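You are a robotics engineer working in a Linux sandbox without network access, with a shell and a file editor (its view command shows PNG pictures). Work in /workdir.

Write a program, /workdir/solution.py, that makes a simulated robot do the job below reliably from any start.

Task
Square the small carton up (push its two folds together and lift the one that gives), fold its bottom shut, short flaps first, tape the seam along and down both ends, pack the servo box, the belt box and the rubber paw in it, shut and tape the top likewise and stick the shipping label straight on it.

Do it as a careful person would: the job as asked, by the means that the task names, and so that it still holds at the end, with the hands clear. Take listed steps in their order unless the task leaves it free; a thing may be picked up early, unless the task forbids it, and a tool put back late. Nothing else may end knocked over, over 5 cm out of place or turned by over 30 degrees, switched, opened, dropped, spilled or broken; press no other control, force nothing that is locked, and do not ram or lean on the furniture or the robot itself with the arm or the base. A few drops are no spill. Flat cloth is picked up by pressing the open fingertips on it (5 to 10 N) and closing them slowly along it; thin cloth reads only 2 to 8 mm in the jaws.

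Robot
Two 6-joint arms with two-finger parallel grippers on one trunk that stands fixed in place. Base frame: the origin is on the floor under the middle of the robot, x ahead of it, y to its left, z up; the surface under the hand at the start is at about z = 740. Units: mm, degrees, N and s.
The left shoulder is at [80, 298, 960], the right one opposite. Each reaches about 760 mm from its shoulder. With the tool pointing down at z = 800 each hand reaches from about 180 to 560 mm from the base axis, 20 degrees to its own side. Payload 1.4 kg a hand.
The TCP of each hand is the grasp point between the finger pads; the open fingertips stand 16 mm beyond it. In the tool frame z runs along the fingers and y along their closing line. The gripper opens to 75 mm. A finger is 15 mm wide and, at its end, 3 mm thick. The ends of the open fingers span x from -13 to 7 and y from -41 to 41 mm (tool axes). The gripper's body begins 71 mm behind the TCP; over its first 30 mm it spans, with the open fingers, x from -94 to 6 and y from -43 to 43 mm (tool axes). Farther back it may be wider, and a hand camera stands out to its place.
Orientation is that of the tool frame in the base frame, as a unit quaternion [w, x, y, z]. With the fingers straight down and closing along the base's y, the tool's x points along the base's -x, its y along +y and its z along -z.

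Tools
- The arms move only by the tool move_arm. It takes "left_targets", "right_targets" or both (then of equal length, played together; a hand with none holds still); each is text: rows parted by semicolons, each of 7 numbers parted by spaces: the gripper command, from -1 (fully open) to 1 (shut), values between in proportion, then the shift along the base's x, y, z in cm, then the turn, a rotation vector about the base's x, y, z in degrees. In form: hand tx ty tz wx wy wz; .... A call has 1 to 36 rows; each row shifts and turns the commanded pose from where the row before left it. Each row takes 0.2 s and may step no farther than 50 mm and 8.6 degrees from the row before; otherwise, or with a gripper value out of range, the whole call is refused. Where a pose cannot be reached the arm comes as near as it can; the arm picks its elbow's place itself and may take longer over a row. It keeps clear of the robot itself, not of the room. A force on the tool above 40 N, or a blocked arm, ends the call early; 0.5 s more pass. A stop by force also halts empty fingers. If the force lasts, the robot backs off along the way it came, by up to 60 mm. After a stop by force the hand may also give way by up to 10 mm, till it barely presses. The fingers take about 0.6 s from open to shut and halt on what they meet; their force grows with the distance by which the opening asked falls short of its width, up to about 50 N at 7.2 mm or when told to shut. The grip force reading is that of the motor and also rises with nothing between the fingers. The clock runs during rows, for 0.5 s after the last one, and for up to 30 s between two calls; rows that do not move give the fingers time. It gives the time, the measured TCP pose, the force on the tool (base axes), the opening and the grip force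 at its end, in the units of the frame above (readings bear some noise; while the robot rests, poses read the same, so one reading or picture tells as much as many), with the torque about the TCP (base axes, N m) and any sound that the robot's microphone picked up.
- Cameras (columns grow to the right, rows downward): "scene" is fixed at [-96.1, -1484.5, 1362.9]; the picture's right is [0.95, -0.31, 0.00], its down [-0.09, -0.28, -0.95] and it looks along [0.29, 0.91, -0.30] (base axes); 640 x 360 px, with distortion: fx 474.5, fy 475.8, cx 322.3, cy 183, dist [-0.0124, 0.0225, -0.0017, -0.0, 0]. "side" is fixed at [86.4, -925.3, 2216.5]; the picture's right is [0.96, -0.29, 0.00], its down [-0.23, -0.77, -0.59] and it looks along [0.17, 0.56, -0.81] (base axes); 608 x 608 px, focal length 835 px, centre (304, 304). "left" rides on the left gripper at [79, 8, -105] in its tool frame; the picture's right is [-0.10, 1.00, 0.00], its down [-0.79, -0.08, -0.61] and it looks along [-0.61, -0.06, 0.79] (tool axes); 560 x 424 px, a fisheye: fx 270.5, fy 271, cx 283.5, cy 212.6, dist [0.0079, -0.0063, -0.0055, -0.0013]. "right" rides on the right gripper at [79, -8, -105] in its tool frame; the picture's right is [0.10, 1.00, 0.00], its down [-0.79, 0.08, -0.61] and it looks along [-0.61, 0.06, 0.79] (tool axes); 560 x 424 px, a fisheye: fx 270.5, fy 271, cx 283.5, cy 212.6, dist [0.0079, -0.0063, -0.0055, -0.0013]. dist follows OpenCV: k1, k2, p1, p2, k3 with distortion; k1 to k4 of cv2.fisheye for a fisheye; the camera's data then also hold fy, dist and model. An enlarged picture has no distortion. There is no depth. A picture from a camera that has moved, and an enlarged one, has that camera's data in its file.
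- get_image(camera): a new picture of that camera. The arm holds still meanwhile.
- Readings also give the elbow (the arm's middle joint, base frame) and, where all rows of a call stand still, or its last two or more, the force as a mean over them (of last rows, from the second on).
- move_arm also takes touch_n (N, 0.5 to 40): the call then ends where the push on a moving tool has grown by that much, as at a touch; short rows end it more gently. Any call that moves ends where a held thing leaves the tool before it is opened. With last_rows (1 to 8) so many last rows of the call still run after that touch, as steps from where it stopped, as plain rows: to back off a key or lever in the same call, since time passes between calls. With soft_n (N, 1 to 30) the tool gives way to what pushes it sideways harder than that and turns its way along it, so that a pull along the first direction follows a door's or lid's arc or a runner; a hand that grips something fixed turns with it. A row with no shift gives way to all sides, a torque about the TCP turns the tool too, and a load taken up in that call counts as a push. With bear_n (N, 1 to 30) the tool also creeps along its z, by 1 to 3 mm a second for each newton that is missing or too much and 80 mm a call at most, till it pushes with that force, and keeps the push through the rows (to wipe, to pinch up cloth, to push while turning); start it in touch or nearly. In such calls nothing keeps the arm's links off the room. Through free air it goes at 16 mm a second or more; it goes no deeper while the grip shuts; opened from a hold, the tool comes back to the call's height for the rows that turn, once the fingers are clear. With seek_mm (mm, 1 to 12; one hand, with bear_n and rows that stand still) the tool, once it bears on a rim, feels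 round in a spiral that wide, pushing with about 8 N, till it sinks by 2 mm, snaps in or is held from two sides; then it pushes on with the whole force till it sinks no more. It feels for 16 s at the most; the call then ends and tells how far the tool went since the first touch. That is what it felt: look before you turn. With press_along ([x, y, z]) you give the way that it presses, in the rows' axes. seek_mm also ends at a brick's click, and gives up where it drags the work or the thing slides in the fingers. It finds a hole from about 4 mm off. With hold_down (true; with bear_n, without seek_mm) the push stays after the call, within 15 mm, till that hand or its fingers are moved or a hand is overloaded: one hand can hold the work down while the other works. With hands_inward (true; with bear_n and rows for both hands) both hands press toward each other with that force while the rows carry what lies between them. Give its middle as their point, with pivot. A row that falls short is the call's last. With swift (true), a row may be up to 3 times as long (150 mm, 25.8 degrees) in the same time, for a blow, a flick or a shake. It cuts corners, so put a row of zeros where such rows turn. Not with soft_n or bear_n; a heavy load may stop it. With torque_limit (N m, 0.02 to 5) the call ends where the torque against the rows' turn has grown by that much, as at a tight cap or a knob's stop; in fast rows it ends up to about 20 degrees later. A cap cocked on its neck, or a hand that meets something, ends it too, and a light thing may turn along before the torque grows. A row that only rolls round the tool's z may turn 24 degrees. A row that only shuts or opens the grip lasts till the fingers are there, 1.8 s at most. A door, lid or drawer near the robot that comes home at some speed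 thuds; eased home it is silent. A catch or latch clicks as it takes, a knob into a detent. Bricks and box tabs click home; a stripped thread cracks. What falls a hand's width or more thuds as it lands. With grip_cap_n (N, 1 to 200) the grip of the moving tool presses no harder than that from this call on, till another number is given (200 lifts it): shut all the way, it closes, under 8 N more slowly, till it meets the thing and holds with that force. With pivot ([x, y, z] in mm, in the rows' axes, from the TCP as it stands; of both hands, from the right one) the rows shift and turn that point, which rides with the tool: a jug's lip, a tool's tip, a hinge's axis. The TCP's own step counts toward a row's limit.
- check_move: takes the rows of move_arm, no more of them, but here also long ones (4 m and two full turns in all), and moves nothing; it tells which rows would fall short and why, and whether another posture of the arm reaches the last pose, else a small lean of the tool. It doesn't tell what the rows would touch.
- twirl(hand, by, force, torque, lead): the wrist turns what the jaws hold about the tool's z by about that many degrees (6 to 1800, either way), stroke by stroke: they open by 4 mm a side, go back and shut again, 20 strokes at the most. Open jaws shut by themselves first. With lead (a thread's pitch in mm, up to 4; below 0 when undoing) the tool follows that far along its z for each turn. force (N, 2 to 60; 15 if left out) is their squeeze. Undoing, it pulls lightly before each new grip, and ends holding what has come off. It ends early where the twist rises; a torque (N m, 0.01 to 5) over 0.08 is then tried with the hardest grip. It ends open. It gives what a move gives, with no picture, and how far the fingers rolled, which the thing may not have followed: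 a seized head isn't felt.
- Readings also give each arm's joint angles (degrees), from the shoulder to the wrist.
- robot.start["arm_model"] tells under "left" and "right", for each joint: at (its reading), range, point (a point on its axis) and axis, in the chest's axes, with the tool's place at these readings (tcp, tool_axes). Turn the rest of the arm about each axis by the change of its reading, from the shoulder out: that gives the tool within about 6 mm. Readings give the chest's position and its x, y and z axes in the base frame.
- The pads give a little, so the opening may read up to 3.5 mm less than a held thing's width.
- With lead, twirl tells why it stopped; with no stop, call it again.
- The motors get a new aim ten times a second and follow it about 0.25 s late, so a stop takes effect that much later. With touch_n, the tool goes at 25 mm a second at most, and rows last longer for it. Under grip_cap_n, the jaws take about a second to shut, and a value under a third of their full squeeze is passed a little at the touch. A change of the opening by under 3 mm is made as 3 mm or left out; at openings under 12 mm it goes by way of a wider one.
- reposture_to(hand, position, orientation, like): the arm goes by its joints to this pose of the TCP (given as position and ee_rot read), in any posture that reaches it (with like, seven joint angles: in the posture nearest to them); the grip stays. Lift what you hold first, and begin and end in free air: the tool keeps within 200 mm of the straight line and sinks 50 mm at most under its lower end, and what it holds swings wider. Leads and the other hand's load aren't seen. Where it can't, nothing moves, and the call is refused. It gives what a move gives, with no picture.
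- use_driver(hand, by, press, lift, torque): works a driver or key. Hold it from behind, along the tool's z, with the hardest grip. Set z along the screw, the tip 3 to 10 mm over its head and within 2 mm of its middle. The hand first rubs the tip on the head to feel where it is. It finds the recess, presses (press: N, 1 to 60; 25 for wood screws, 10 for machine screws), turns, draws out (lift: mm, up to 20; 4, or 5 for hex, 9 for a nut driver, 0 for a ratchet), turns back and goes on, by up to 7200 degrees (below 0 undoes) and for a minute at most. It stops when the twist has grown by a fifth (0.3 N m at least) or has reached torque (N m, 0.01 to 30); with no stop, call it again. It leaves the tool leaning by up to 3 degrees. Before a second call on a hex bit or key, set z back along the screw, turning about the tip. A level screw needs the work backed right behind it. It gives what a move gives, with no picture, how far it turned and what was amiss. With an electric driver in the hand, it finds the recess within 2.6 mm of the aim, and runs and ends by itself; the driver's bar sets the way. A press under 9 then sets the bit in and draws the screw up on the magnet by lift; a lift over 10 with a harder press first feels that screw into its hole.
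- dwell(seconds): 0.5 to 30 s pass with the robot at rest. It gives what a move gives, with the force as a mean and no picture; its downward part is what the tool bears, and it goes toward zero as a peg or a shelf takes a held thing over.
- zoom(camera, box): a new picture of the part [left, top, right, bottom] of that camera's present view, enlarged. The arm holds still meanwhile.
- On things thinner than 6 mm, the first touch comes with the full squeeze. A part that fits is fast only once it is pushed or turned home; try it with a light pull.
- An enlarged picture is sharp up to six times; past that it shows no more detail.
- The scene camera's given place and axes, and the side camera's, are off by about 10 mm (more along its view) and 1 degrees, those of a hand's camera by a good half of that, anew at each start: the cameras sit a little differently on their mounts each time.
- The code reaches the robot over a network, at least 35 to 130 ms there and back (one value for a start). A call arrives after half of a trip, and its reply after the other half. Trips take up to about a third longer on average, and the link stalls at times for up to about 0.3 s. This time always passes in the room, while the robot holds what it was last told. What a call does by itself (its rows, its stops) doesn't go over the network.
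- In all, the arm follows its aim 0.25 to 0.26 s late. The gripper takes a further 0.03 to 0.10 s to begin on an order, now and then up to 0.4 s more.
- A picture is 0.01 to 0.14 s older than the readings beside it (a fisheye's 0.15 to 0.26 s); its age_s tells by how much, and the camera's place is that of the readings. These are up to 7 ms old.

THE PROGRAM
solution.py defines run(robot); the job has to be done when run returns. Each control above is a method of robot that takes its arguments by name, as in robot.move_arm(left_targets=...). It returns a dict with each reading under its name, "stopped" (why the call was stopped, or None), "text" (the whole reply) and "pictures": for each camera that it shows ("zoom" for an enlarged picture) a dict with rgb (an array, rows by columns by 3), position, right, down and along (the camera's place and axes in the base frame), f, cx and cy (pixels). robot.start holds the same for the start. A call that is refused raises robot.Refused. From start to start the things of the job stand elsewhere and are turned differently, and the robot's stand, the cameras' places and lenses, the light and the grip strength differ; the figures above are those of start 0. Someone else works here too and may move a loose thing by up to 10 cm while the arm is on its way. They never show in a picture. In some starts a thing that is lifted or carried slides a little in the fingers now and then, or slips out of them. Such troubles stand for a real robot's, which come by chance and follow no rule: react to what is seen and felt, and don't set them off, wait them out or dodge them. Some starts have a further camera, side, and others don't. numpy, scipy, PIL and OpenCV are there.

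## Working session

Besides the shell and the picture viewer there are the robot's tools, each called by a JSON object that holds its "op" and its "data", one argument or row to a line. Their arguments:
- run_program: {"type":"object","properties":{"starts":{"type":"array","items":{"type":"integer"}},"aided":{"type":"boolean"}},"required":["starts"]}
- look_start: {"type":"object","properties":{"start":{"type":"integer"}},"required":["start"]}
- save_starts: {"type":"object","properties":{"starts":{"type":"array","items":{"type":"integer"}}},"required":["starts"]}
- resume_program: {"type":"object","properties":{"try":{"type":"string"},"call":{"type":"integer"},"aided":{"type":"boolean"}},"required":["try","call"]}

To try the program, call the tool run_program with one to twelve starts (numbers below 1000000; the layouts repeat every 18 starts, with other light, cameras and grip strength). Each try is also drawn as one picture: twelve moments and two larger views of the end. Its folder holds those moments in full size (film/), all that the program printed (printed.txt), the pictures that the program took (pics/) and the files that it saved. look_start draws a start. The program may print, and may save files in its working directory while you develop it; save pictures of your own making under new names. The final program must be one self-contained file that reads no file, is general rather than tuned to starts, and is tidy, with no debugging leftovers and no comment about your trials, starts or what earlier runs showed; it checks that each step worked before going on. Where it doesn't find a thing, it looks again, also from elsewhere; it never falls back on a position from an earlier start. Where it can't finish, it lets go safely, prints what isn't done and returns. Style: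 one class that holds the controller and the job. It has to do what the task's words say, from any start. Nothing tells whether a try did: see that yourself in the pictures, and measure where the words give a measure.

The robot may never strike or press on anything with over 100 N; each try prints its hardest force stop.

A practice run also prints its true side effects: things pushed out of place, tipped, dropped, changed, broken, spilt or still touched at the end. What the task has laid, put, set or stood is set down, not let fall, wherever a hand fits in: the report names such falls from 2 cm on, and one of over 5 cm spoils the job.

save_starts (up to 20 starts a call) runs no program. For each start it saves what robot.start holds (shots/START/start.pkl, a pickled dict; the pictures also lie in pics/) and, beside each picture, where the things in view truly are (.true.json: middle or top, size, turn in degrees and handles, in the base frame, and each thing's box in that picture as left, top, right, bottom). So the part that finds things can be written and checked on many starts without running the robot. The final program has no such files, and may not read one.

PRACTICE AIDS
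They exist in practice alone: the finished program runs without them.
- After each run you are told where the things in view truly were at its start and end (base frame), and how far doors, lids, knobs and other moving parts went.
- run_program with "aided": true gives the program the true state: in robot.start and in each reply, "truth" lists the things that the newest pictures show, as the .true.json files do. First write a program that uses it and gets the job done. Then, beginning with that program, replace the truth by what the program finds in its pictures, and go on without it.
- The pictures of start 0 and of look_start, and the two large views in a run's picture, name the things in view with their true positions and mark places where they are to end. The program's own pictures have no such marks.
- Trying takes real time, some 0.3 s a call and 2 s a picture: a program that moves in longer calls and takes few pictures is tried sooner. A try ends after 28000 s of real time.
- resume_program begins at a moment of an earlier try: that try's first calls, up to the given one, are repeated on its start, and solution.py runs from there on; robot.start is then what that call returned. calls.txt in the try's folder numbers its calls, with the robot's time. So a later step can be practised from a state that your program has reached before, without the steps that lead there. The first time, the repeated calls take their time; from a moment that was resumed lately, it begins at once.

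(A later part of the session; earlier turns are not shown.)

```bash
cd /workdir; cat lib.py
```

```text
import numpy as np, json, time, pickle, cv2
from scipy.spatial.transform import Rotation as Rot
np.set_printoptions(precision=1, suppress=True, linewidth=200)
def V(*a): return np.array(a, float)
def unit(v): v=np.asarray(v,float); return v/np.linalg.norm(v)
def rot(axis, deg): return Rot.from_rotvec(unit(axis)*np.radians(deg)).as_matrix()
def Rz(d): return rot((0,0,1),d)
def Ry(d): return rot((0,1,0),d)
def Rx(d): return rot((1,0,0),d)
def q2R(q): return Rot.from_quat([q[1],q[2],q[3],q[0]]).as_matrix()
def rv(R): return np.degrees(Rot.from_matrix(R).as_rotvec())
def fromrv(v): return Rot.from_rotvec(np.radians(v)).as_matrix()
DOWN=np.diag([-1.,1,-1])
def frame(z,x):
    z=unit(z); x=unit(np.asarray(x,float)-z*np.dot(x,z)); return np.column_stack([x,np.cross(z,x),z])
class Kin:
    def __init__(s,model,chest=(0,0,960)):
        idx=[0,1,3,4,5,6]
        s.at=np.array(model['at'])[idx]; s.rng=np.array(model['range'])[idx]
        s.pt=np.array(model['point'])[idx]+chest; s.ax=np.array([unit(model['axis'][i]) for i in idx])
        s.tcp=np.array(model['tcp'])+chest; u,_,v=np.linalg.svd(np.array(model['tool_axes']).T); s.R=u@v
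    def fk(s,q,full=False):
        R=np.eye(3); t=np.zeros(3); P=[];A=[]
        for i in range(6):
            p=R@s.pt[i]+t; a=R@s.ax[i]; P.append(p);A.append(a)
            M=Rot.from_rotvec(a*np.radians(q[i]-s.at[i])).as_matrix()
            R=M@R; t=M@(t-p)+p
        if full: return R@s.tcp+t, R@s.R, np.array(P), np.array(A)
        return R@s.tcp+t, R@s.R
    def ik(s,p,R,q0=None):
        q=np.array(s.at if q0 is None else q0,float)
        for it in range(60):
            pc,Rc,P,A=s.fk(q,True)
            e=np.r_[p-pc,Rot.from_matrix(R@Rc.T).as_rotvec()*200]
            if np.abs(e).max()<0.05: break
            J=np.vstack([np.cross(A,pc-P).T,A.T*200])
            d=np.degrees(np.linalg.solve(J.T@J+25*np.eye(6),J.T@e)); d*=min(1,20/np.abs(d).max())
            q=q+d
        return q,np.abs(e).max(),np.minimum(q-s.rng[:,0],s.rng[:,1]-q).min()
class Dev:
    def __init__(s,robot,cal=0):
        s.K=Calib()
        if cal in CAL: s.K.x={h:np.array(x) for h,x in CAL[cal].items()}
        s.r=robot; s.last=robot.start; s.log=[]; s.truth={}
        if 'right_position' not in s.last: s.last=robot.dwell(seconds=0.5)
        s.cmd={h:s.pose(h) for h in ('left','right')}
        if CMD0: s.cmd={h:s.K.true(h,np.array(c[0]),Rot.from_matrix(c[1]).as_matrix()) for h,c in CMD0.items()}
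        s.g={h:float(np.clip(1-2*s.last[h+'_width']/75,-1,1)) for h in ('left','right')}
        for h in s.g:
            if s.last[h+'_finger_force']>8: s.g[h]=1.0
        s.n=0
        s.upd(robot.start)
    def upd(s,r):
        for t in r.get('truth') or []: s.truth[t['name'].replace('small carton ','')]=t
    def pose(s,h): return s.K.true(h,np.array(s.last[h+'_position'],float), q2R(s.last[h+'_ee_rot']))
    def tip(s,h): p,R=s.pose(h); return p+16*R[:,2]
    def settle(s,h,p,R,n=2,tag=''):
        for _ in range(n):
            a,B=s.pose(h); c,D=s.cmd[h]; s.go(h,c+(p-a),R@B.T@D,tag=tag)
    def q(s,h): return np.array(s.last[h+'_joint angles'])[[0,1,3,4,5,6]]
    def show(s,tag='',hs=('left','right')):
        r=s.last; o=f"{tag} t={r['time']}"
        for h in hs:
            p,R=s.pose(h); c=s.cmd[h]
            o+=f" | {h[0]} p{p} e{p-c[0]} er{rv(R@c[1].T)} F{np.array(r[h+'_wrist_force'])} w{r[h+'_width']}"
        if r['stopped']: o+=' STOP '+str(r['stopped'])
        for k in r:
            if 'sound' in k or 'hear' in k or 'micro' in k: o+=f' {k}:{r[k]}'
        print(o)
    def brief(s,hs=('left','right')):
        print('    ',*[f"{h[0]} tip{np.round(s.tip(h)).astype(int)} e{np.round(s.pose(h)[0]-s.cmd[h][0]).astype(int)} F{np.round(s.last[h+'_wrist_force']).astype(int)}" for h in hs])
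    def sync(s,h): s.cmd[h]=s.pose(h)
    def path(s,L=None,R=None,v=40,w=8,tag='',**kw):
        """waypoints (p,R,g) per hand, same count; None entries keep."""
        hs={h:x for h,x in (('left',L),('right',R)) if x is not None}
        n=len(next(iter(hs.values()))); rows={h:[] for h in hs}
        cur={h:(s.cmd[h][0],s.cmd[h][1],s.g[h]) for h in hs}
        for i in range(n):
            tg={}
            for h in hs:
                wp=list(hs[h][i])+[None]*2
                tg[h]=tuple(cur[h][k] if wp[k] is None else wp[k] for k in range(3))
            m=max(1,*[int(np.ceil(max(np.linalg.norm(tg[h][0]-cur[h][0])/v,np.linalg.norm(rv(tg[h][1]@cur[h][1].T))/w)-1e-6)) for h in hs])
            for h in hs:
                d=(tg[h][0]-cur[h][0])/m; a=rv(tg[h][1]@cur[h][1].T)/m
                rows[h]+=[(tg[h][2],d,a)]*m
                cur[h]=tg[h]
        N=len(next(iter(rows.values())))
        for h in hs:
            p,Rm=s.cmd[h]
            for j,(g,d,a) in enumerate(rows[h]):
                p=p+d; Rm=fromrv(a)@Rm; q,m=ik(h,p,Rm)
                if m<-0.5: raise RuntimeError(f'unreachable {tag} {h} row {j}/{N} p={p} q={q} m={m:.1f}')
        for k in range(0,N,36):
            args={}
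            for h in hs:
                p,Rm=s.cmd[h]; a0,B0=s.K.read(h,p,Rm); txt=[]
                for g,d,a in rows[h][k:k+36]:
                    p=p+d; Rm=fromrv(a)@Rm; a1,B1=s.K.read(h,p,Rm)
                    txt.append('%.3f %.4f %.4f %.4f %.4f %.4f %.4f'%(g,*((a1-a0)/10),*rv(B1@B0.T))); a0,B0=a1,B1
                args[h+'_targets']=';'.join(txt)
            s.last=s.r.move_arm(**args,**kw); s.n+=1
            for h in hs:
                p,Rm=s.cmd[h]
                for g,d,a in rows[h][k:k+36]: p=p+d; Rm=fromrv(a)@Rm; s.g[h]=g
                s.cmd[h]=(p,Rm)
            with open('log.pkl','ab') as f: pickle.dump((tag,{h:s.K.read(h,*s.cmd[h]) for h in s.cmd},{k:v for k,v in s.last.items() if k not in ('pictures','truth')}),f)
            if 'out of reach' in s.last['text']:
                s.last['stopped']=s.last['stopped'] or [l for l in s.last['text'].split('\n') if 'out of reach' in l][0]
            if s.last['stopped']:
                s.show(tag,hs)
                for h in hs: s.sync(h)
                if 'out of reach' in s.last['text'] or 'blocked' in s.last['text']: raise SystemExit
                return s.last
        if tag: s.show(tag,hs)
        return s.last
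    def jpath(s,L=None,R=None,v=45,w=8,**kw):
        hs={h:x for h,x in (('left',L),('right',R)) if x is not None}; out={h:[] for h in hs}
        cur={h:(ik(h,*s.cmd[h])[0],s.g[h]) for h in hs}
        for i in range(len(next(iter(hs.values())))):
            tg={}
            for h in hs:
                wp=hs[h][i]
                if wp is None: tg[h]=cur[h]; continue
                q,m=ik(h,wp[0],wp[1]); assert m>-0.5,(h,wp[0],q,m)
                tg[h]=(q,cur[h][1] if len(wp)<3 or wp[2] is None else wp[2])
            n=1
            while True:
                P={h:[fk(h,cur[h][0]+(tg[h][0]-cur[h][0])*k/n)[:2] for k in range(n+1)] for h in hs}
                if all(np.linalg.norm(a[0]-b[0])<v and np.linalg.norm(rv(a[1]@b[1].T))<w for h in hs for a,b in zip(P[h],P[h][1:])): break
                n+=1
            for h in hs: out[h]+=[(*x,tg[h][1]) for x in P[h][1:]]
            cur=tg
        return s.path(L=out.get('left'),R=out.get('right'),v=v,w=w,**kw)
    def go(s,h,p=None,R=None,g=None,**kw):
        p=None if p is None else np.array(p,float)
        return s.path(**{h[0].upper():[(p,R,g)]},**kw)
    def by(s,h,d,**kw): return s.go(h,s.cmd[h][0]+d,**kw)
    def grip(s,h,g,**kw): return s.path(**{h[0].upper():[(None,None,g)]},**kw)
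    def wait(s,t=0.5,tag=''):
        s.last=s.r.dwell(seconds=t); s.n+=1
        if tag: s.show(tag)
    def pic(s,cam,name=None):
        r=s.r.get_image(camera=cam); s.upd(r); s.n+=1; p=r['pictures'][cam]; s.save(p,name,r); return p
    def save(s,p,name,r):
        if name:
            cv2.imwrite(name+'.png',p['rgb'][:,:,::-1])
            pickle.dump(dict(pic=p,read={k:v for k,v in s.last.items() if k not in('pictures','truth')},truth=r.get('truth')),open(name+'.pkl','wb'))
    def zoom(s,cam,box,name=None):
        W,H={'scene':(640,360),'side':(608,608)}.get(cam,(560,424)); b=np.array(box,float)
        b[[0,2]]+=max(0,-b[0])-max(0,b[2]-W); b[[1,3]]+=max(0,-b[1])-max(0,b[3]-H); box=np.clip(b,0,[W,H,W,H])
        r=s.r.zoom(camera=cam,box=[int(b) for b in box]); s.upd(r); s.n+=1; p=r['pictures']['zoom']; s.save(p,name,r); return p
    def angles(s,tag=''):
        T=s.truth; g=lambda k: T[k]['now'] if k in T else '?'; c=T.get('small carton',{})
        print(tag,'walls L/R/B',g('left wall'),g('right wall'),g('back wall'),*[f"| {e[0]} LRFB "+' '.join(str(g(f'{w} {e} flap')) for w in ('left','right','front','back')) for e in ('bottom','top')],'|',c.get('centre'),c.get('yaw'),c.get('tilt'),'call',s.n)

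TIP=16
def tipto(p,R): return np.asarray(p,float)-TIP*R[:,2]
class Frame:
    def __init__(s,o,yaw): s.o=np.array(o,float); s.R=Rz(yaw)
    def p(s,*a): return s.o+s.R@np.array(a,float)
    def d(s,*a): return s.R@np.array(a,float)
    def inv(s,p): return s.R.T@(np.asarray(p)-s.o)
def sind(a): return np.sin(np.radians(a))
def cosd(a): return np.cos(np.radians(a))
L1,L2,OFF,D4,D6,DX=264.0,252.25,13.76,74.0,166.3,44.0
QR=np.array([[-148,173],[-88,118],[2,175],[-88,88],[2,178],[-118,118.]])
def ik(h,p,R):
    """analytic IK -> (q, margin deg)"""
    sg=1 if h=='right' else -1
    w=np.asarray(p,float)-D6*R[:,2]-DX*R[:,0]-V(60,-300*sg,960)
    yaw=np.arctan2(w[1],w[0]); er=V(np.cos(yaw),np.sin(yaw),0); et=V(-er[1],er[0],0); z=R[:,2]
    pitch=np.degrees(np.arctan2(z@er,z[2]))%360
    u=sind(pitch)*er+cosd(pitch)*V(0,0,1)
    w1=w-D4*u; r=w1@er-20; hh=w1[2]; dd=np.hypot(r,hh)
    c=(dd*dd-L1*L1-L2*L2)/(2*L1*L2); over=max(0,abs(c)-1); e=np.degrees(np.arccos(np.clip(c,-1,1)))
    q2=np.degrees(np.arctan2(r,hh)-np.arctan2(L2*sind(e),L1+L2*cosd(e))); q3=e+OFF
    q4=pitch-q2-q3; s5=np.degrees(np.arcsin(np.clip(z@et,-1,1)))
    a5=np.cross(u,et)
    q6=np.degrees(np.arctan2(np.cross(-a5,R[:,0])@z,-a5@R[:,0]))
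    q=V(sg*np.degrees(yaw),q2,q3,q4,90-sg*s5,sg*q6)
    m=np.minimum(q-QR[:,0],QR[:,1]-q); m[2]=min(m[2],e-8)
    return q,m.min()-over*500

def lean(R,h,p,deg):
    """tilt the tool so that it points further away from its arm's base"""
    e=unit(V(p[0]-60,p[1]-(300 if h=='left' else -300),0))
    return rot(np.cross(e,V(0,0,1)),deg)@R
class Cam:
    def __init__(s,pic):
        s.p=np.array(pic['position'],float); u,_,v=np.linalg.svd(np.column_stack([pic['right'],pic['down'],pic['along']])); s.R=u@v
        s.f=np.array([pic['f'],pic.get('fy',pic['f'])],float); s.c=np.array([pic['cx'],pic['cy']],float)
        s.model=pic.get('model'); s.k=np.array(pic.get('dist',[0]*5),float); s.rgb=pic.get('rgb')
    def pix(s,X):
        X=np.atleast_2d(X)
        if s.model=='fisheye':
            r=np.hypot(X[:,0],X[:,1])+1e-9; t=np.arctan2(r,X[:,2]); t2=t*t; k=s.k
            u=X[:,:2]*(t*(1+t2*(k[0]+t2*(k[1]+t2*(k[2]+t2*k[3]))))/r)[:,None]
        else:
            u=X[:,:2]/X[:,2:]
            if s.model=='radial':
                x,y=u.T; r2=x*x+y*y; k=s.k; g=1+r2*(k[0]+r2*(k[1]+r2*k[4]))
                u=np.column_stack([x*g+2*k[2]*x*y+k[3]*(r2+2*x*x),y*g+k[2]*(r2+2*y*y)+2*k[3]*x*y])
        return u*s.f+s.c
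    def proj(s,P): return s.pix((np.atleast_2d(P)-s.p)@s.R)
    def bearing(s,uv):
        u=(np.atleast_2d(uv)-s.c)/s.f
        if s.model=='fisheye':
            rd=np.hypot(*u.T)+1e-9; t=rd.copy(); k=s.k
            for _ in range(8): t2=t*t; t=rd/(1+t2*(k[0]+t2*(k[1]+t2*(k[2]+t2*k[3]))))
            return np.column_stack([u*(np.sin(t)/rd)[:,None],np.cos(t)])
        if s.model=='radial': u=cv2.undistortPoints(u.reshape(-1,1,2),np.eye(3),s.k).reshape(-1,2)
        X=np.column_stack([u,np.ones(len(u))]); return X/np.linalg.norm(X,axis=1)[:,None]
    def ray(s,uv): return s.bearing(uv)@s.R.T
    def onz(s,uv,z):
        d=s.ray(uv); return s.p+d*((z-s.p[2])/d[:,2])[:,None]
    def ortho(s,o,ex,ey,nx,ny):
        i,j=np.meshgrid(np.arange(nx),np.arange(ny)); P=np.asarray(o)+i.reshape(-1,1)*np.asarray(ex)+j.reshape(-1,1)*np.asarray(ey)
        uv=s.proj(P).astype(np.float32).reshape(ny,nx,2); return cv2.remap(s.rgb,uv[...,0],uv[...,1],cv2.INTER_CUBIC)
def fk(h,q):
    sg=1 if h=='right' else -1; Z=V(0,0,1)
    er=V(cosd(sg*q[0]),sind(sg*q[0]),0); et=V(-er[1],er[0],0); arm=lambda a: sind(a)*er+cosd(a)*Z
    P0=V(60,-300*sg,960); P1=P0+20*er; P2=P1+L1*arm(q[1]); P3=P2+L2*arm(q[1]+q[2]-OFF); u=arm(q[1]+q[2]+q[3]); P4=P3+D4*u
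    a5=np.cross(u,et); s5=sg*(90-q[4]); z=cosd(s5)*u+sind(s5)*et; x=-a5*cosd(sg*q[5])-np.cross(z,a5)*sind(sg*q[5])
    return P4+D6*z+DX*x,np.column_stack([x,np.cross(z,x),z]),np.array([P0,P1,P2,P3,P4,P4]),np.array([sg*Z,et,et,et,-sg*a5,sg*z])
SAG=np.array([0,0.04,0.12,0.35,1.0,0])
def sag(h,q):
    p,R,P,A=fk(h,q)
    ms=[(1.0,(P[1]+P[2])/2,1),(1.0,(P[2]+P[3])/2,2),(0.4,P[3],3),(0.35,P[4],4),(0.8,p+R@V(-44,0,-100),5)]
    return SAG*np.array([sum(m*9.81e-3*np.cross(x-P[j],V(0,0,-1))@A[j] for m,x,k in ms if k>=j) for j in range(6)])
class Calib:
    def __init__(s): s.x={h:np.zeros(12) for h in ('left','right')}
    def true(s,h,p,R):
        q=ik(h,p,R)[0]; a,B=fk(h,q)[:2]; c,D=fk(h,q+s.x[h][:6]+sag(h,q))[:2]
        return c+(p-a),D@B.T@R
    def read(s,h,p,R):
        a,B=p,R
        for _ in range(2):
            c,D=s.true(h,a,B); a=a+(p-c); B=R@D.T@B
        return a,B
    def campose(s,h,p,R,cp,cR):
        P,Q=s.true(h,p,R); x=s.x[h]
        return P+Q@(R.T@(cp-p)+x[6:9]),Q@fromrv(x[9:])@R.T@cR
    def cam(s,h,pic,read):
        c=Cam(pic); c.h=h; c.raw=(np.array(read[h+'_position'],float),q2R(read[h+'_ee_rot']),c.p,c.R); c.p,c.R=s.campose(h,*c.raw); return c
    def tracks(s,cams):
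        sift=cv2.SIFT_create(2000,contrastThreshold=0.012); F=[]
        for c in cams:
            k,de=sift.detectAndCompute(cv2.cvtColor(c.rgb,cv2.COLOR_RGB2GRAY),None); uv=np.array([p.pt for p in k])-0.25
            b=c.bearing(uv); ok=b[:,2]>0.45
            F.append((uv[ok],np.sqrt(de/de.sum(1,keepdims=True))[ok],b[ok]))
        par={}
        def find(a):
            while par.setdefault(a,a)!=a: a=par[a]
            return a
        for i in range(len(cams)):
            for j in range(i):
                U,W=F[i][2]@cams[i].R.T,F[j][2]@cams[j].R.T; t=unit(cams[i].p-cams[j].p)
                S=F[i][1]@F[j][1].T; S[np.abs(np.cross(t,U)@W.T)>0.15]=0
                b=S.argmax(1); a=np.arange(len(b)); best=S[a,b]; mutual=S.argmax(0)[b]==a; S[a,b]=0
                ok=mutual&(1-best<0.6*(1-S.max(1)))&(np.linalg.norm(F[i][0]-F[j][0][b],axis=1)>3)
                a,b=a[ok],b[ok]
                if len(a)<12: continue
                u,v=F[i][2][a],F[j][2][b]
                E,inl=cv2.findEssentialMat(u[:,:2]/u[:,2:],v[:,:2]/v[:,2:],np.eye(3),cv2.RANSAC,0.999,1.0/270)
                if E is None or inl.sum()<12: continue
                for x,y in zip(a[inl.ravel()>0],b[inl.ravel()>0]): par[find((i,x))]=find((j,y))
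        T={}
        for a in list(par): T.setdefault(find(a),[]).append(a)
        return [[(i,F[i][0][k]) for i,k in t] for t in T.values() if len({i for i,k in t})==len(t)]
    def solve(s,cams,T=None,table=True):
< truncated lines 272-307 >
            for i,c in enumerate(cams): c.p=c.p+dc[6*i:6*i+3]; c.R=Rot.from_rotvec(dc[6*i+3:6*i+6]).as_matrix()@c.R
            for k,h in enumerate(hs): s.x[h]=s.x[h]+dc[6*n+12*k:6*n+12*k+12]
        e=np.hypot(*r.T); s.X=X; s.sure=good&(Hi[:,2,2]<2); s.cov=np.linalg.inv(S)[6*n:,6*n:]
        s.count=np.bincount(ci[(e<1)&good[pi]],minlength=n)
        return T

CAL={0:{'left': [0.6,0.4,-0.9,1.2,2.55,-0.78,5.71,-0.04,-11.0,-0.31,0.05,0.11], 'right': [0.36,0.1,-0.7,0.45,0.27,1.67,0.71,4.0,-4.0,-0.41,-0.24,0.0]}}

KP=np.array([80,80,80,11.5,11.5,11.5])
def loaded(h,p,R,F,at=None,M=(0,0,0)):
    """command pose that makes the tool at (p,R) exert force F (N) at point `at`"""
    q=ik(h,p,R)[0]; a,B,P,A=fk(h,q); at=p if at is None else at
    tau=np.cross(A,at-P)@np.asarray(F,float)/1000+A@np.asarray(M,float)
    c,D=fk(h,q+np.degrees(tau/KP))[:2]
    return c+(p-a),D@B.T@R
class Tool:
    """a point of a hand, driven in a local frame with a force feed-forward"""
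    def __init__(s,d,h,C,R,off,g): s.d=d; s.h=h; s.C=C; s.R=R; s.off=np.array(off,float); s.g=g; s.bias=np.zeros(3)
    def wp(s,x,y,z,F=(0,0,0),R=None,g=None):
        R=s.R if R is None else R; P=s.C.p(x,y,z); s.aim=V(x,y,z)
        return (*loaded(s.h,P+s.C.d(*s.bias)-R@s.off,R,s.C.d(*F),P),s.g if g is None else g)
    def go(s,*a,F=(0,0,0),R=None,g=None,**kw): return s.d.path(**{s.h[0].upper():[s.wp(*a,F,R,g)]},**kw)
    def at(s): p,R=s.d.pose(s.h); return s.C.inv(p+R@s.off)
    def F(s): return s.C.R.T@np.array(s.d.last[s.h+'_wrist_force'])
    def servo(s,a,b,n,axes=(0,0,1),gain=0.8,say=False):
        for k in range(n):
            s.go(*(np.array(a,float)+(np.array(b,float)-a)*(k+1)/n),v=10); e=s.aim-s.at(); s.bias+=gain*e*np.array(axes)
            if say: print('     ',s.at(),s.bias)
def lowfinger(R): return V(0,-np.sign(R[2,1])*39,16)
def body(d):
    """frame of the standing carton from truth: x along x_c, origin on the table under its middle"""
    T=d.truth; P=lambda k: np.array(T[k]['centre'],float); t=T['small carton']
    if 'back wall' in T: c=(np.array(t['centre'])+P('back wall'))/2
    else: c=np.array(t['centre'])+Rz(t['yaw'])@V(0,76,0)
    return Frame((c[0]-2,c[1],740),t['yaw'])
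Z=V(0,0,1)
def best(h,p,z,y,prefer=None):
    """tool frame with axis z and closing line near y, whichever way round suits the arm"""
    z=unit(z); y=unit(y-z*np.dot(y,z)); Rs=[np.column_stack([np.cross(k*y,z),k*y,z]) for k in (1,-1)]
    if prefer is not None: return max(Rs,key=lambda R:R[:,0]@prefer)
    return max(Rs,key=lambda R:ik(h,p-16*R[:,2],R)[1])
def within(h,P,R,off=(0,0,16),F=(0,0,0),margin=4):
    for a in range(0,40,1):
        Q=lean(R,h,P,a); p=P-Q@np.array(off,float)
        if ik(h,p,Q)[1]>0:
            c=loaded(h,p,Q,F,P)
            if ik(h,*c)[1]>margin: return c
    raise RuntimeError(f'no lean reaches {h} {P} {ik(h,P-R@np.array(off,float),R)}')
class Follow:
    """tips follow points; what the soft arm lags behind is added to the next aim"""
    def __init__(s,d,off=(0,0,16),gain=0.7): s.d=d; s.off=np.array(off,float); s.bias={'left':np.zeros(3),'right':np.zeros(3)}; s.gain=gain; s.err={}
    def step(s,W,gain=None,v=12,**kw):
        s.d.path(**{h[0].upper():[(*within(h,P+s.bias[h],R,s.off,F),None)] for h,(P,R,F) in W.items()},v=v,**kw)
        for h,(P,R,F) in W.items():
            p,Q=s.d.pose(h); s.err[h]=P-p-Q@s.off; b=s.bias[h]+(s.gain if gain is None else gain)*s.err[h]; s.bias[h]=b*min(1,30/(np.linalg.norm(b)+1e-9))
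    def say(s): print('     ',*[f"{h[0]} err{s.err[h]} bias{s.bias[h]} F{np.round(s.d.last[h+'_wrist_force']).astype(int)}" for h in s.err])
def mid(d,plan):
    """middle of the standing carton from truth"""
    if 'DRY' in globals() or not d.last['text']: return plan
    T=d.truth; t=T['small carton']; a=T['left wall']['now']; o=np.array(t['centre'])+Rz(t['yaw'])@V(76*cosd(a),76*sind(a),0)
    return Frame((o[0]-2,o[1],740),t['yaw']+(a-90)/2)
def fold(d,B,long,angles,look=None,tag='',zh=169,back=(),hold=0):
    U={'left':B.d(0,-1,0),'right':B.d(0,1,0)} if long else {'left':B.d(1,0,0),'right':B.d(-1,0,0)}
    half,zh,M,r=(76,zh+4,0.4,56) if long else (111,zh,0.3,48)
    side=B.d(1,0,0) if long else B.d(0,1,0)
    def wp(h,a,r=r,n=2):
        beta={'left':35,'right':-10} if long else {h:np.interp(a,[0,100],[15,6]) for h in U}
        u=U[h]; N=cosd(a)*u-sind(a)*Z; P=B.p(0,0,zh)-half*u+r*(sind(a)*u+cosd(a)*Z)-n*N-(0 if long else 42-beta[h]*1.3)*side
        out=np.interp(a,[0,80,120,150,175],[8,16,11,2,-7]) if not long else np.interp(a,[0,80],[0,12] if h=='left' else [20,42])
        R=best(h,P,-Z+np.tan(np.radians(out))*u+np.tan(np.radians(beta[h]))*side,u,-side if h=='left' or not long else side*SR)
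        return P,R,N*M*1000/r*np.interp(a,[0,13,50,90,120,160],[0,0.9,1,0.85,0.65,0.7])
    up=lambda h,z: (*within(h,wp(h,angles[0])[0]+z*Z,wp(h,angles[0])[1]),1)
    d.jpath(L=[up('left',45)],R=[up('right',45)]); f=Follow(d,gain=0.5)
    for a in angles:
        f.step({h:wp(h,a) for h in U})
        if look and a>=(15 if long else 140): look(f'{tag}{a}'); f.say()
    if hold: d.wait(hold)
    for a in back:
        f.bias={h:f.bias[h]*0.5 for h in U}; f.step({h:(*wp(h,a,n=12)[:2],0*Z) for h in U},gain=0)
    d.path(**{h[0].upper():[within(h,wp(h,back[-1])[0]+z*Z-U[h]*o,wp(h,back[-1])[1]) for z,o in ((25,15),(45,45))] for h in U},v=15)
SR=-1

RO=V(143,-45,29); COM=V(15,-5,26); GW=5.0
class Gun:
    def __init__(s,d,tau=15,x=-70,flip=1):
        s.d=d; s.GP=V(x,-15,20); s.Rg=frame(V(sind(tau),0,-cosd(tau)),V(1 if flip else -1,0,0)); s.bias=np.zeros(3); s.rb=np.zeros(3)
    def Q(s,t,lam): return rot(np.cross(Z,t),lam)@np.column_stack([-Z,-t,np.cross(Z,t)])
    def wp(s,P,Q,F=(0,0,0),w=1):
        s.aim=(P,Q); Q=fromrv(s.rb)@Q; P=P+s.bias; W=V(0,0,GW*w)
        return (*loaded('right',P+Q@(s.GP-RO),Q@s.Rg,np.array(F)+W,P,np.cross(Q@(COM-RO),W)/1000),1)
    def now(s): p,R=s.d.pose('right'); Q=R@s.Rg.T; return p+Q@(RO-s.GP),Q
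    def learn(s,gain=0.7,axes=np.eye(3)):
        P,Q=s.now(); s.err=s.aim[0]-P; s.er=rv(s.aim[1]@Q.T); s.bias=s.bias+gain*axes@s.err; s.rb=s.rb+gain*s.er
def extra(d):
    for l in d.last['text'].split('\n'):
        if l and not l.startswith(('left_','right_','time','chest')): print('      >',l[:200])
class Eye:
    def __init__(s,d): s.d=d; s.S=Cam(d.pic('scene')); s.T=Cam(d.pic('side')); s.seen=set(d.truth)
    def __call__(s,n,at,w=70,cam='scene',say=True):
        d=s.d; u=(s.S if cam=='scene' else s.T).proj(at)[0]; k=0.56 if cam=='scene' else 1; d.zoom(cam,[u[0]-w,u[1]-w*k,u[0]+w,u[1]+w*k],n)
        if say: d.angles(n)
        for k,t in d.truth.items():
            if k not in s.seen and 'flap' not in k and 'wall' not in k: s.seen.add(k); print('   new',t)

def view(h,c,at,fix=None):
    """tool pose that puts the hand camera at c, looking at `at`"""
    sg=1 if h=='left' else -1; a=unit((-0.61,-0.06*sg,0.79)); Ct=frame(a,V(0,1,0)); out=[]
    for r in range(0,360,10):
        Cw=rot(at-c,r)@frame(at-c,np.cross(at-c,V(0.01,0,1))); R=Cw@Ct.T; p=c-R@V(79,8*sg,-105); q,m=ik(h,p,R)
        out.append((min(m,30)+(fix(p,R) if fix else -20*R[2,2]),p,R))
    return max(out,key=lambda o:o[0])[1:]

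def vblock(B,h,tilt=32,swing=0):
    sg=1 if h=='left' else -1
    R=B.R@Rx(swing)@frame(V(sg*sind(tilt),0,-cosd(tilt)),V(0,-1,0)); return R,V(0,-37.5*np.sign(R[:,1]@B.d(sg,0,0)),16)
def tipover(d,B,look,shift=150,N=5):
    G={h:vblock(B,h,32,{'left':10,'right':35}[h]) for h in ('left','right')}; bias={h:np.zeros(3) for h in G}; aim={}
    def wp(h,th,back=0,gap=0,up=0,N=0):
        sg=1 if h=='left' else -1; R,off=G[h]; P=aim[h]=B.p(-sg*(113.5+gap),77-back,up)+B.R@Rx(-th)@V(0,-134,157)
        return (*loaded(h,P+bias[h]-R@off,R,B.d(sg*N,0,0.7*(N>0)),P),-1)
    def go(*a,gain=0.5,v=12,**k):
        d.path(L=[wp('left',*a,**k)],R=[wp('right',*a,**k)],v=v); o=''
        for h in G:
            p,R=d.pose(h); e=aim[h]-p-R@G[h][1]; o+=f" {np.round(B.R.T@e).astype(int)} F{np.round(B.R.T@d.last[h+'_wrist_force']).astype(int)}"
            if k.get('N'): e-=B.d(1,0,0)*(e@B.d(1,0,0))
            bias[h]+=gain*e
        print('   ',a,o,d.last.get('heard') or '')
    d.jpath(L=[wp('left',0,gap=20,up=50)],R=[wp('right',0,gap=20,up=50)])
    go(0,gap=15,gain=0.7); go(0,gap=6); go(0,N=N,v=5); look('f0')
    go(10,N=N); go(10,shift/2,N=N); go(10,shift,N=N); look('f1')
    for th in (25,40,55,70,82,90):
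        go(th,shift,N=N,up=-3 if th<80 else 0)
        if th in (40,70): look(f'f{th}')
    go(90,shift,gap=15,gain=0); d.path(**{h[0].upper():[within(h,d.cmd[h][0]+d.cmd[h][1]@V(0,0,16)+V(0,0,50)+B.d(-12 if h=='left' else 12,0,0),d.cmd[h][1])] for h in G},v=20); look('f90')
def standup(d,c,phi,foot,W,look,e=32):
    pp=V(111,-106,-22)
    def pose(c,phi,th,back=0,up=0,e=e):
        B=Rz(phi)@Rx(-th); c=V(c[0],c[1],740+foot*sind(th)+78.5*cosd(th)+up); R=B@frame(V(0,cosd(e),-sind(e)),V(0,-cosd(90-e),-sind(90-e)))
        return c+B@pp-back*R[:,2],R
    p,R=pose(c,phi,0,45)
    d.jpath(R=[(p+V(0,0,100),R,0)]); d.go('right',p,R); d.settle('right',p,R,1); off=d.cmd['right'][0]-p
    def go(*W,**kw): d.path(R=[(w[0]+off,w[1]) for w in W],**kw)
    go(pose(c,phi,0),v=12,w=5); d.grip('right',1,tag='grip'); look('r0'); m=V(W.o[0]-10,W.o[1]-15)
    go(pose(c,phi-5,15,0,10),pose((c+m)/2,(phi-135)/2+5,45,0,22),pose(m,-110,70,0,22),pose(m,-132,90,0,22),v=12,w=5); look('r1')
    go(pose(m,-132,90,0,2),v=5); d.grip('right',0.6); go(pose(m,-132,90,0,2,-15),w=6); look('r2'); d.grip('right',1,tag='grip')
    go(pose(m,-132,90,0,16,-15),pose(W.o,-88,90,0,16,-15),pose(W.o,-44,90,0,16,-15),v=15,w=5); go(pose(W.o,-44,90,0,2,-15),v=5); d.grip('right',0.2); go(pose(W.o,-44,90,50,2,-15),v=15); look('r3')
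def mid2(d,plan):
    if 'DRY' in globals(): return plan
    T=d.truth; t=T['small carton']; a=180-T['back wall']['now']; o=np.array(t['centre'])+Rz(t['yaw'])@V(76*cosd(a),-76*sind(a),0)
    return Frame((o[0]-2,o[1],740),t['yaw']-(a-90)/2)
def pack(d,B,name,x,y,a,b,off,w,look):
    t=d.truth[name]; T=Ry(a)@frame(-Z,V(1,0,0)); op=lambda w: 1-w/37.5
    I=max([Frame((t['centre'][0]-2,t['centre'][1],740),t['yaw']+k) for k in (range(0,360,30) if 'paw' in name else (0,180))],key=lambda I:ik('left',I.p(0,0,32),I.R@T)[1])
    R=I.R@T; p=I.p(off,0,32); d.jpath(L=[(*within('left',V(*p[:2],970),R,(0,0,0)),op(w+22)),(p+V(0,0,90),R)]); d.pic('left',name[:4]+'0'); d.go('left',p+V(0,0,45)); d.settle('left',p+V(0,0,45),R,1); d.by('left',V(0,0,-45),v=15); d.settle('left',p,R,1)
    d.wait(0.5); f0=np.array(d.last['left_mean force']); d.grip('left',1,grip_cap_n=20,tag='grip'); hz=d.pose('left')[0][2]-748; d.by('left',V(0,0,120)); d.wait(0.5); print('  load',np.array(d.last['left_mean force'])-f0,d.last['left_width'],hz)
    R=B.R@Rx(b)@T; W=lambda z,k: within('left',B.p(x+off,y*k,z),B.R@Rx(b*k)@T,(0,0,0))
    d.jpath(L=[within('left',V(*p[:2],970),I.R@T,(0,0,0)),W(225,0.3)]); d.path(L=[W(160,0.4),W(110,0.7)],v=25); d.settle('left',*W(110,0.7),1); e=d.cmd['left'][0]-W(110,0.7)[0]; look(name[:4]+'1')
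    for z in (70,hz+9):
        d.path(L=[(W(z,1)[0]+e,W(z,1)[1])],v=12); print('   ',B.inv(d.pose('left')[0]),B.R.T@d.last['left_wrist_force'])
    d.settle('left',*W(hz+8,1),1); look(name[:4]+'2'); d.grip('left',op(w+12),grip_cap_n=200)
    d.path(L=[W(110,1),W(160,0.4),W(222,0.3)],v=25); look(name[:4]+'3'); print(name,B.inv(np.array(d.truth[name]['centre'])-V(2,0,0)),d.truth[name]['yaw'],d.truth[name]['tilt'])
def spread(d,B,zh):
    U={'left':B.d(0,-1,0),'right':B.d(0,1,0)}; side=B.d(1,0,0)
    def wp(h,a,F,up=0):
        u=U[h]; N=cosd(a)*u-sind(a)*Z; P=B.p(0,0,zh+4+up)-76*u+56*(sind(a)*u+cosd(a)*Z)+5*N
        R=best(h,P,-Z+np.tan(np.radians(0 if h=='left' else 18))*u+np.tan(np.radians({'left':35,'right':-10}[h]))*side,u,-side)
        return P,R,-N*F
    up=lambda h,a: (*within(h,*wp(h,a,0,45)[:2]),1)
    d.jpath(L=[up('left',22)],R=[up('right',22)]); f=Follow(d,gain=0.5)
    for a,F in ((22,0),(5,0),(-10,5),(-20,7),(-28,7)): f.step({h:wp(h,a,F) for h in U})
    f.step({h:wp(h,8,0) for h in U},gain=0); d.path(L=[up('left',8)],R=[up('right',8)],v=15)
def tape(d,B,H,G,look):
    g=Gun(d,x=-42); R=G.R@g.Rg
    RL=best('left',B.p(-60,0,H+55),B.d(0.7,0,-1),B.d(0,1,0),B.d(-1,0,0))
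    d.jpath(R=[(G.p(*g.GP+V(-10,0,150)),R,-0.6)],L=[(*within('left',B.p(-40,0,H+80),RL),-1)]); d.go('right',G.p(*g.GP+V(-10,0,45))); d.go('right',G.p(*g.GP),v=10); d.settle('right',G.p(*g.GP),R,1)
    d.grip('right',1,tag='grip')
    d.path(R=[g.wp(G.p(*RO+V(0,0,z)),G.R,w=w) for z,w in ((5,1),(130,1))],v=15)
    f=Follow(d,gain=0.4)
    for z,N,gg in ((47,0,-1),(30,6,-1),(15,10,-0.6),(5,13,0),(1,15,0.2)):
        d.g['left']=gg; f.step({'left':(B.p(-40,0,H+z),RL,-N*Z)})
    look('t0',B.p(0,0,H)); B=mid2(d,B); t=B.d(-1,0,0)
    d.jpath(R=[g.wp(B.p(170,-130,H+60),g.Q(t,0)),g.wp(B.p(150,0,H-25),g.Q(t,0))],v=30,w=5); d.pic('right','g3')
    def go(x,z,lam,F=0,a=0,v=10,gain=0.5,drag=0):
        z+=H-175; n=B.d(cosd(a),0,sind(a)); d.path(R=[g.wp(B.p(x,0,z),g.Q(t,lam),-F*n+drag*B.d(-sind(a),0,cosd(a)))],v=v,w=4); g.learn(gain,np.eye(3)-np.outer(n,n)*(F>0))
        print(f'  {x:.0f} {z:.0f} {lam} F{F}',np.round(B.inv(g.now()[0])).astype(int),d.last.get('heard') or '')
    go(145,145,-5,gain=0.7); go(135,145,-5); go(130,145,-5,gain=0.3); b0=g.bias.copy()
    for F in (3,5,6,7):
        go(120,145,-5,F,v=5)
        if d.last.get('heard'): break
    go(118,158,-5,F+1,v=5,drag=2); go(118,167,-5,F+1,v=5,drag=2); go(118,170,-5,2,v=5,gain=0); g.bias=b0.copy(); go(114,187,-5,v=5,gain=0,drag=1); go(96,187,-5,v=5,gain=0.3,a=90,drag=1)
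    go(94,182,-5,9,90,v=5,drag=1); go(75,182,-5,9,90,v=5,drag=2); look('t1',B.p(113,0,H-25),40); d.pic('left','g4l')
    R2=best('left',B.p(-60,55,H+55),B.d(0.45,-0.8,-1),B.d(0,1,0),B.d(-1,0,0))
    d.path(L=[within('left',B.p(-45,0,H+20),RL),(*within('left',B.p(-60,55,H+25),R2),1)],v=15); f.bias['left']*=0
    for z,N in ((10,0),(1,8),(1,14)): f.step({'left':(B.p(-60,55,H+z),R2,-N*Z)})
    for x,lam in ((50,8),(22,20),(-8,32),(-40,42),(-70,50),(-90,52),(-100,52)): go(x,182,lam,9,90,v=8,drag=2)
    g.bias=b0.copy(); go(-104,186,52,v=5,gain=0); go(-130,186,52,v=5,gain=0.3,a=90,drag=1); go(-132,160,52,v=5,a=180,drag=1,gain=0.3); go(-128,158,52,v=5,a=180,drag=1,gain=0.3)
    for F in (3,5,6,7):
        go(-122,157,52,F,180,v=5,drag=1)
        if d.last.get('heard'): break
    go(-122,142,52,F+1,180,v=5,drag=2); go(-122,122,52,F+1,180,v=5,drag=2); look('t3',B.p(-90,0,H),55)
    for lam in (47,42,37,32,27,22):
        go(-122,122,lam,3,180,v=5)
        if 'snap' in str(d.last.get('heard')): break
    go(-150,130,lam); go(-160,220,lam)
    d.path(L=[within('left',B.p(-60,65,H+25),R2),within('left',B.p(-60,120,H+65),R2)],v=15)
    d.jpath(R=[g.wp(B.p(100,-150,H+85),g.Q(t,0))],v=30,w=5)
    d.jpath(R=[g.wp(G.p(*RO+V(0,0,130)),G.R)],v=30,w=5); d.path(R=[g.wp(G.p(*RO+V(0,0,25)),G.R)],v=15); g.learn(0.8); d.path(R=[g.wp(G.p(*RO+V(0,0,4)),G.R),g.wp(G.p(*RO),G.R,w=0)],v=5)
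    d.grip('right',-1); d.by('right',V(-30,0,120)); look('t6',B.p(0,0,H),70)
```

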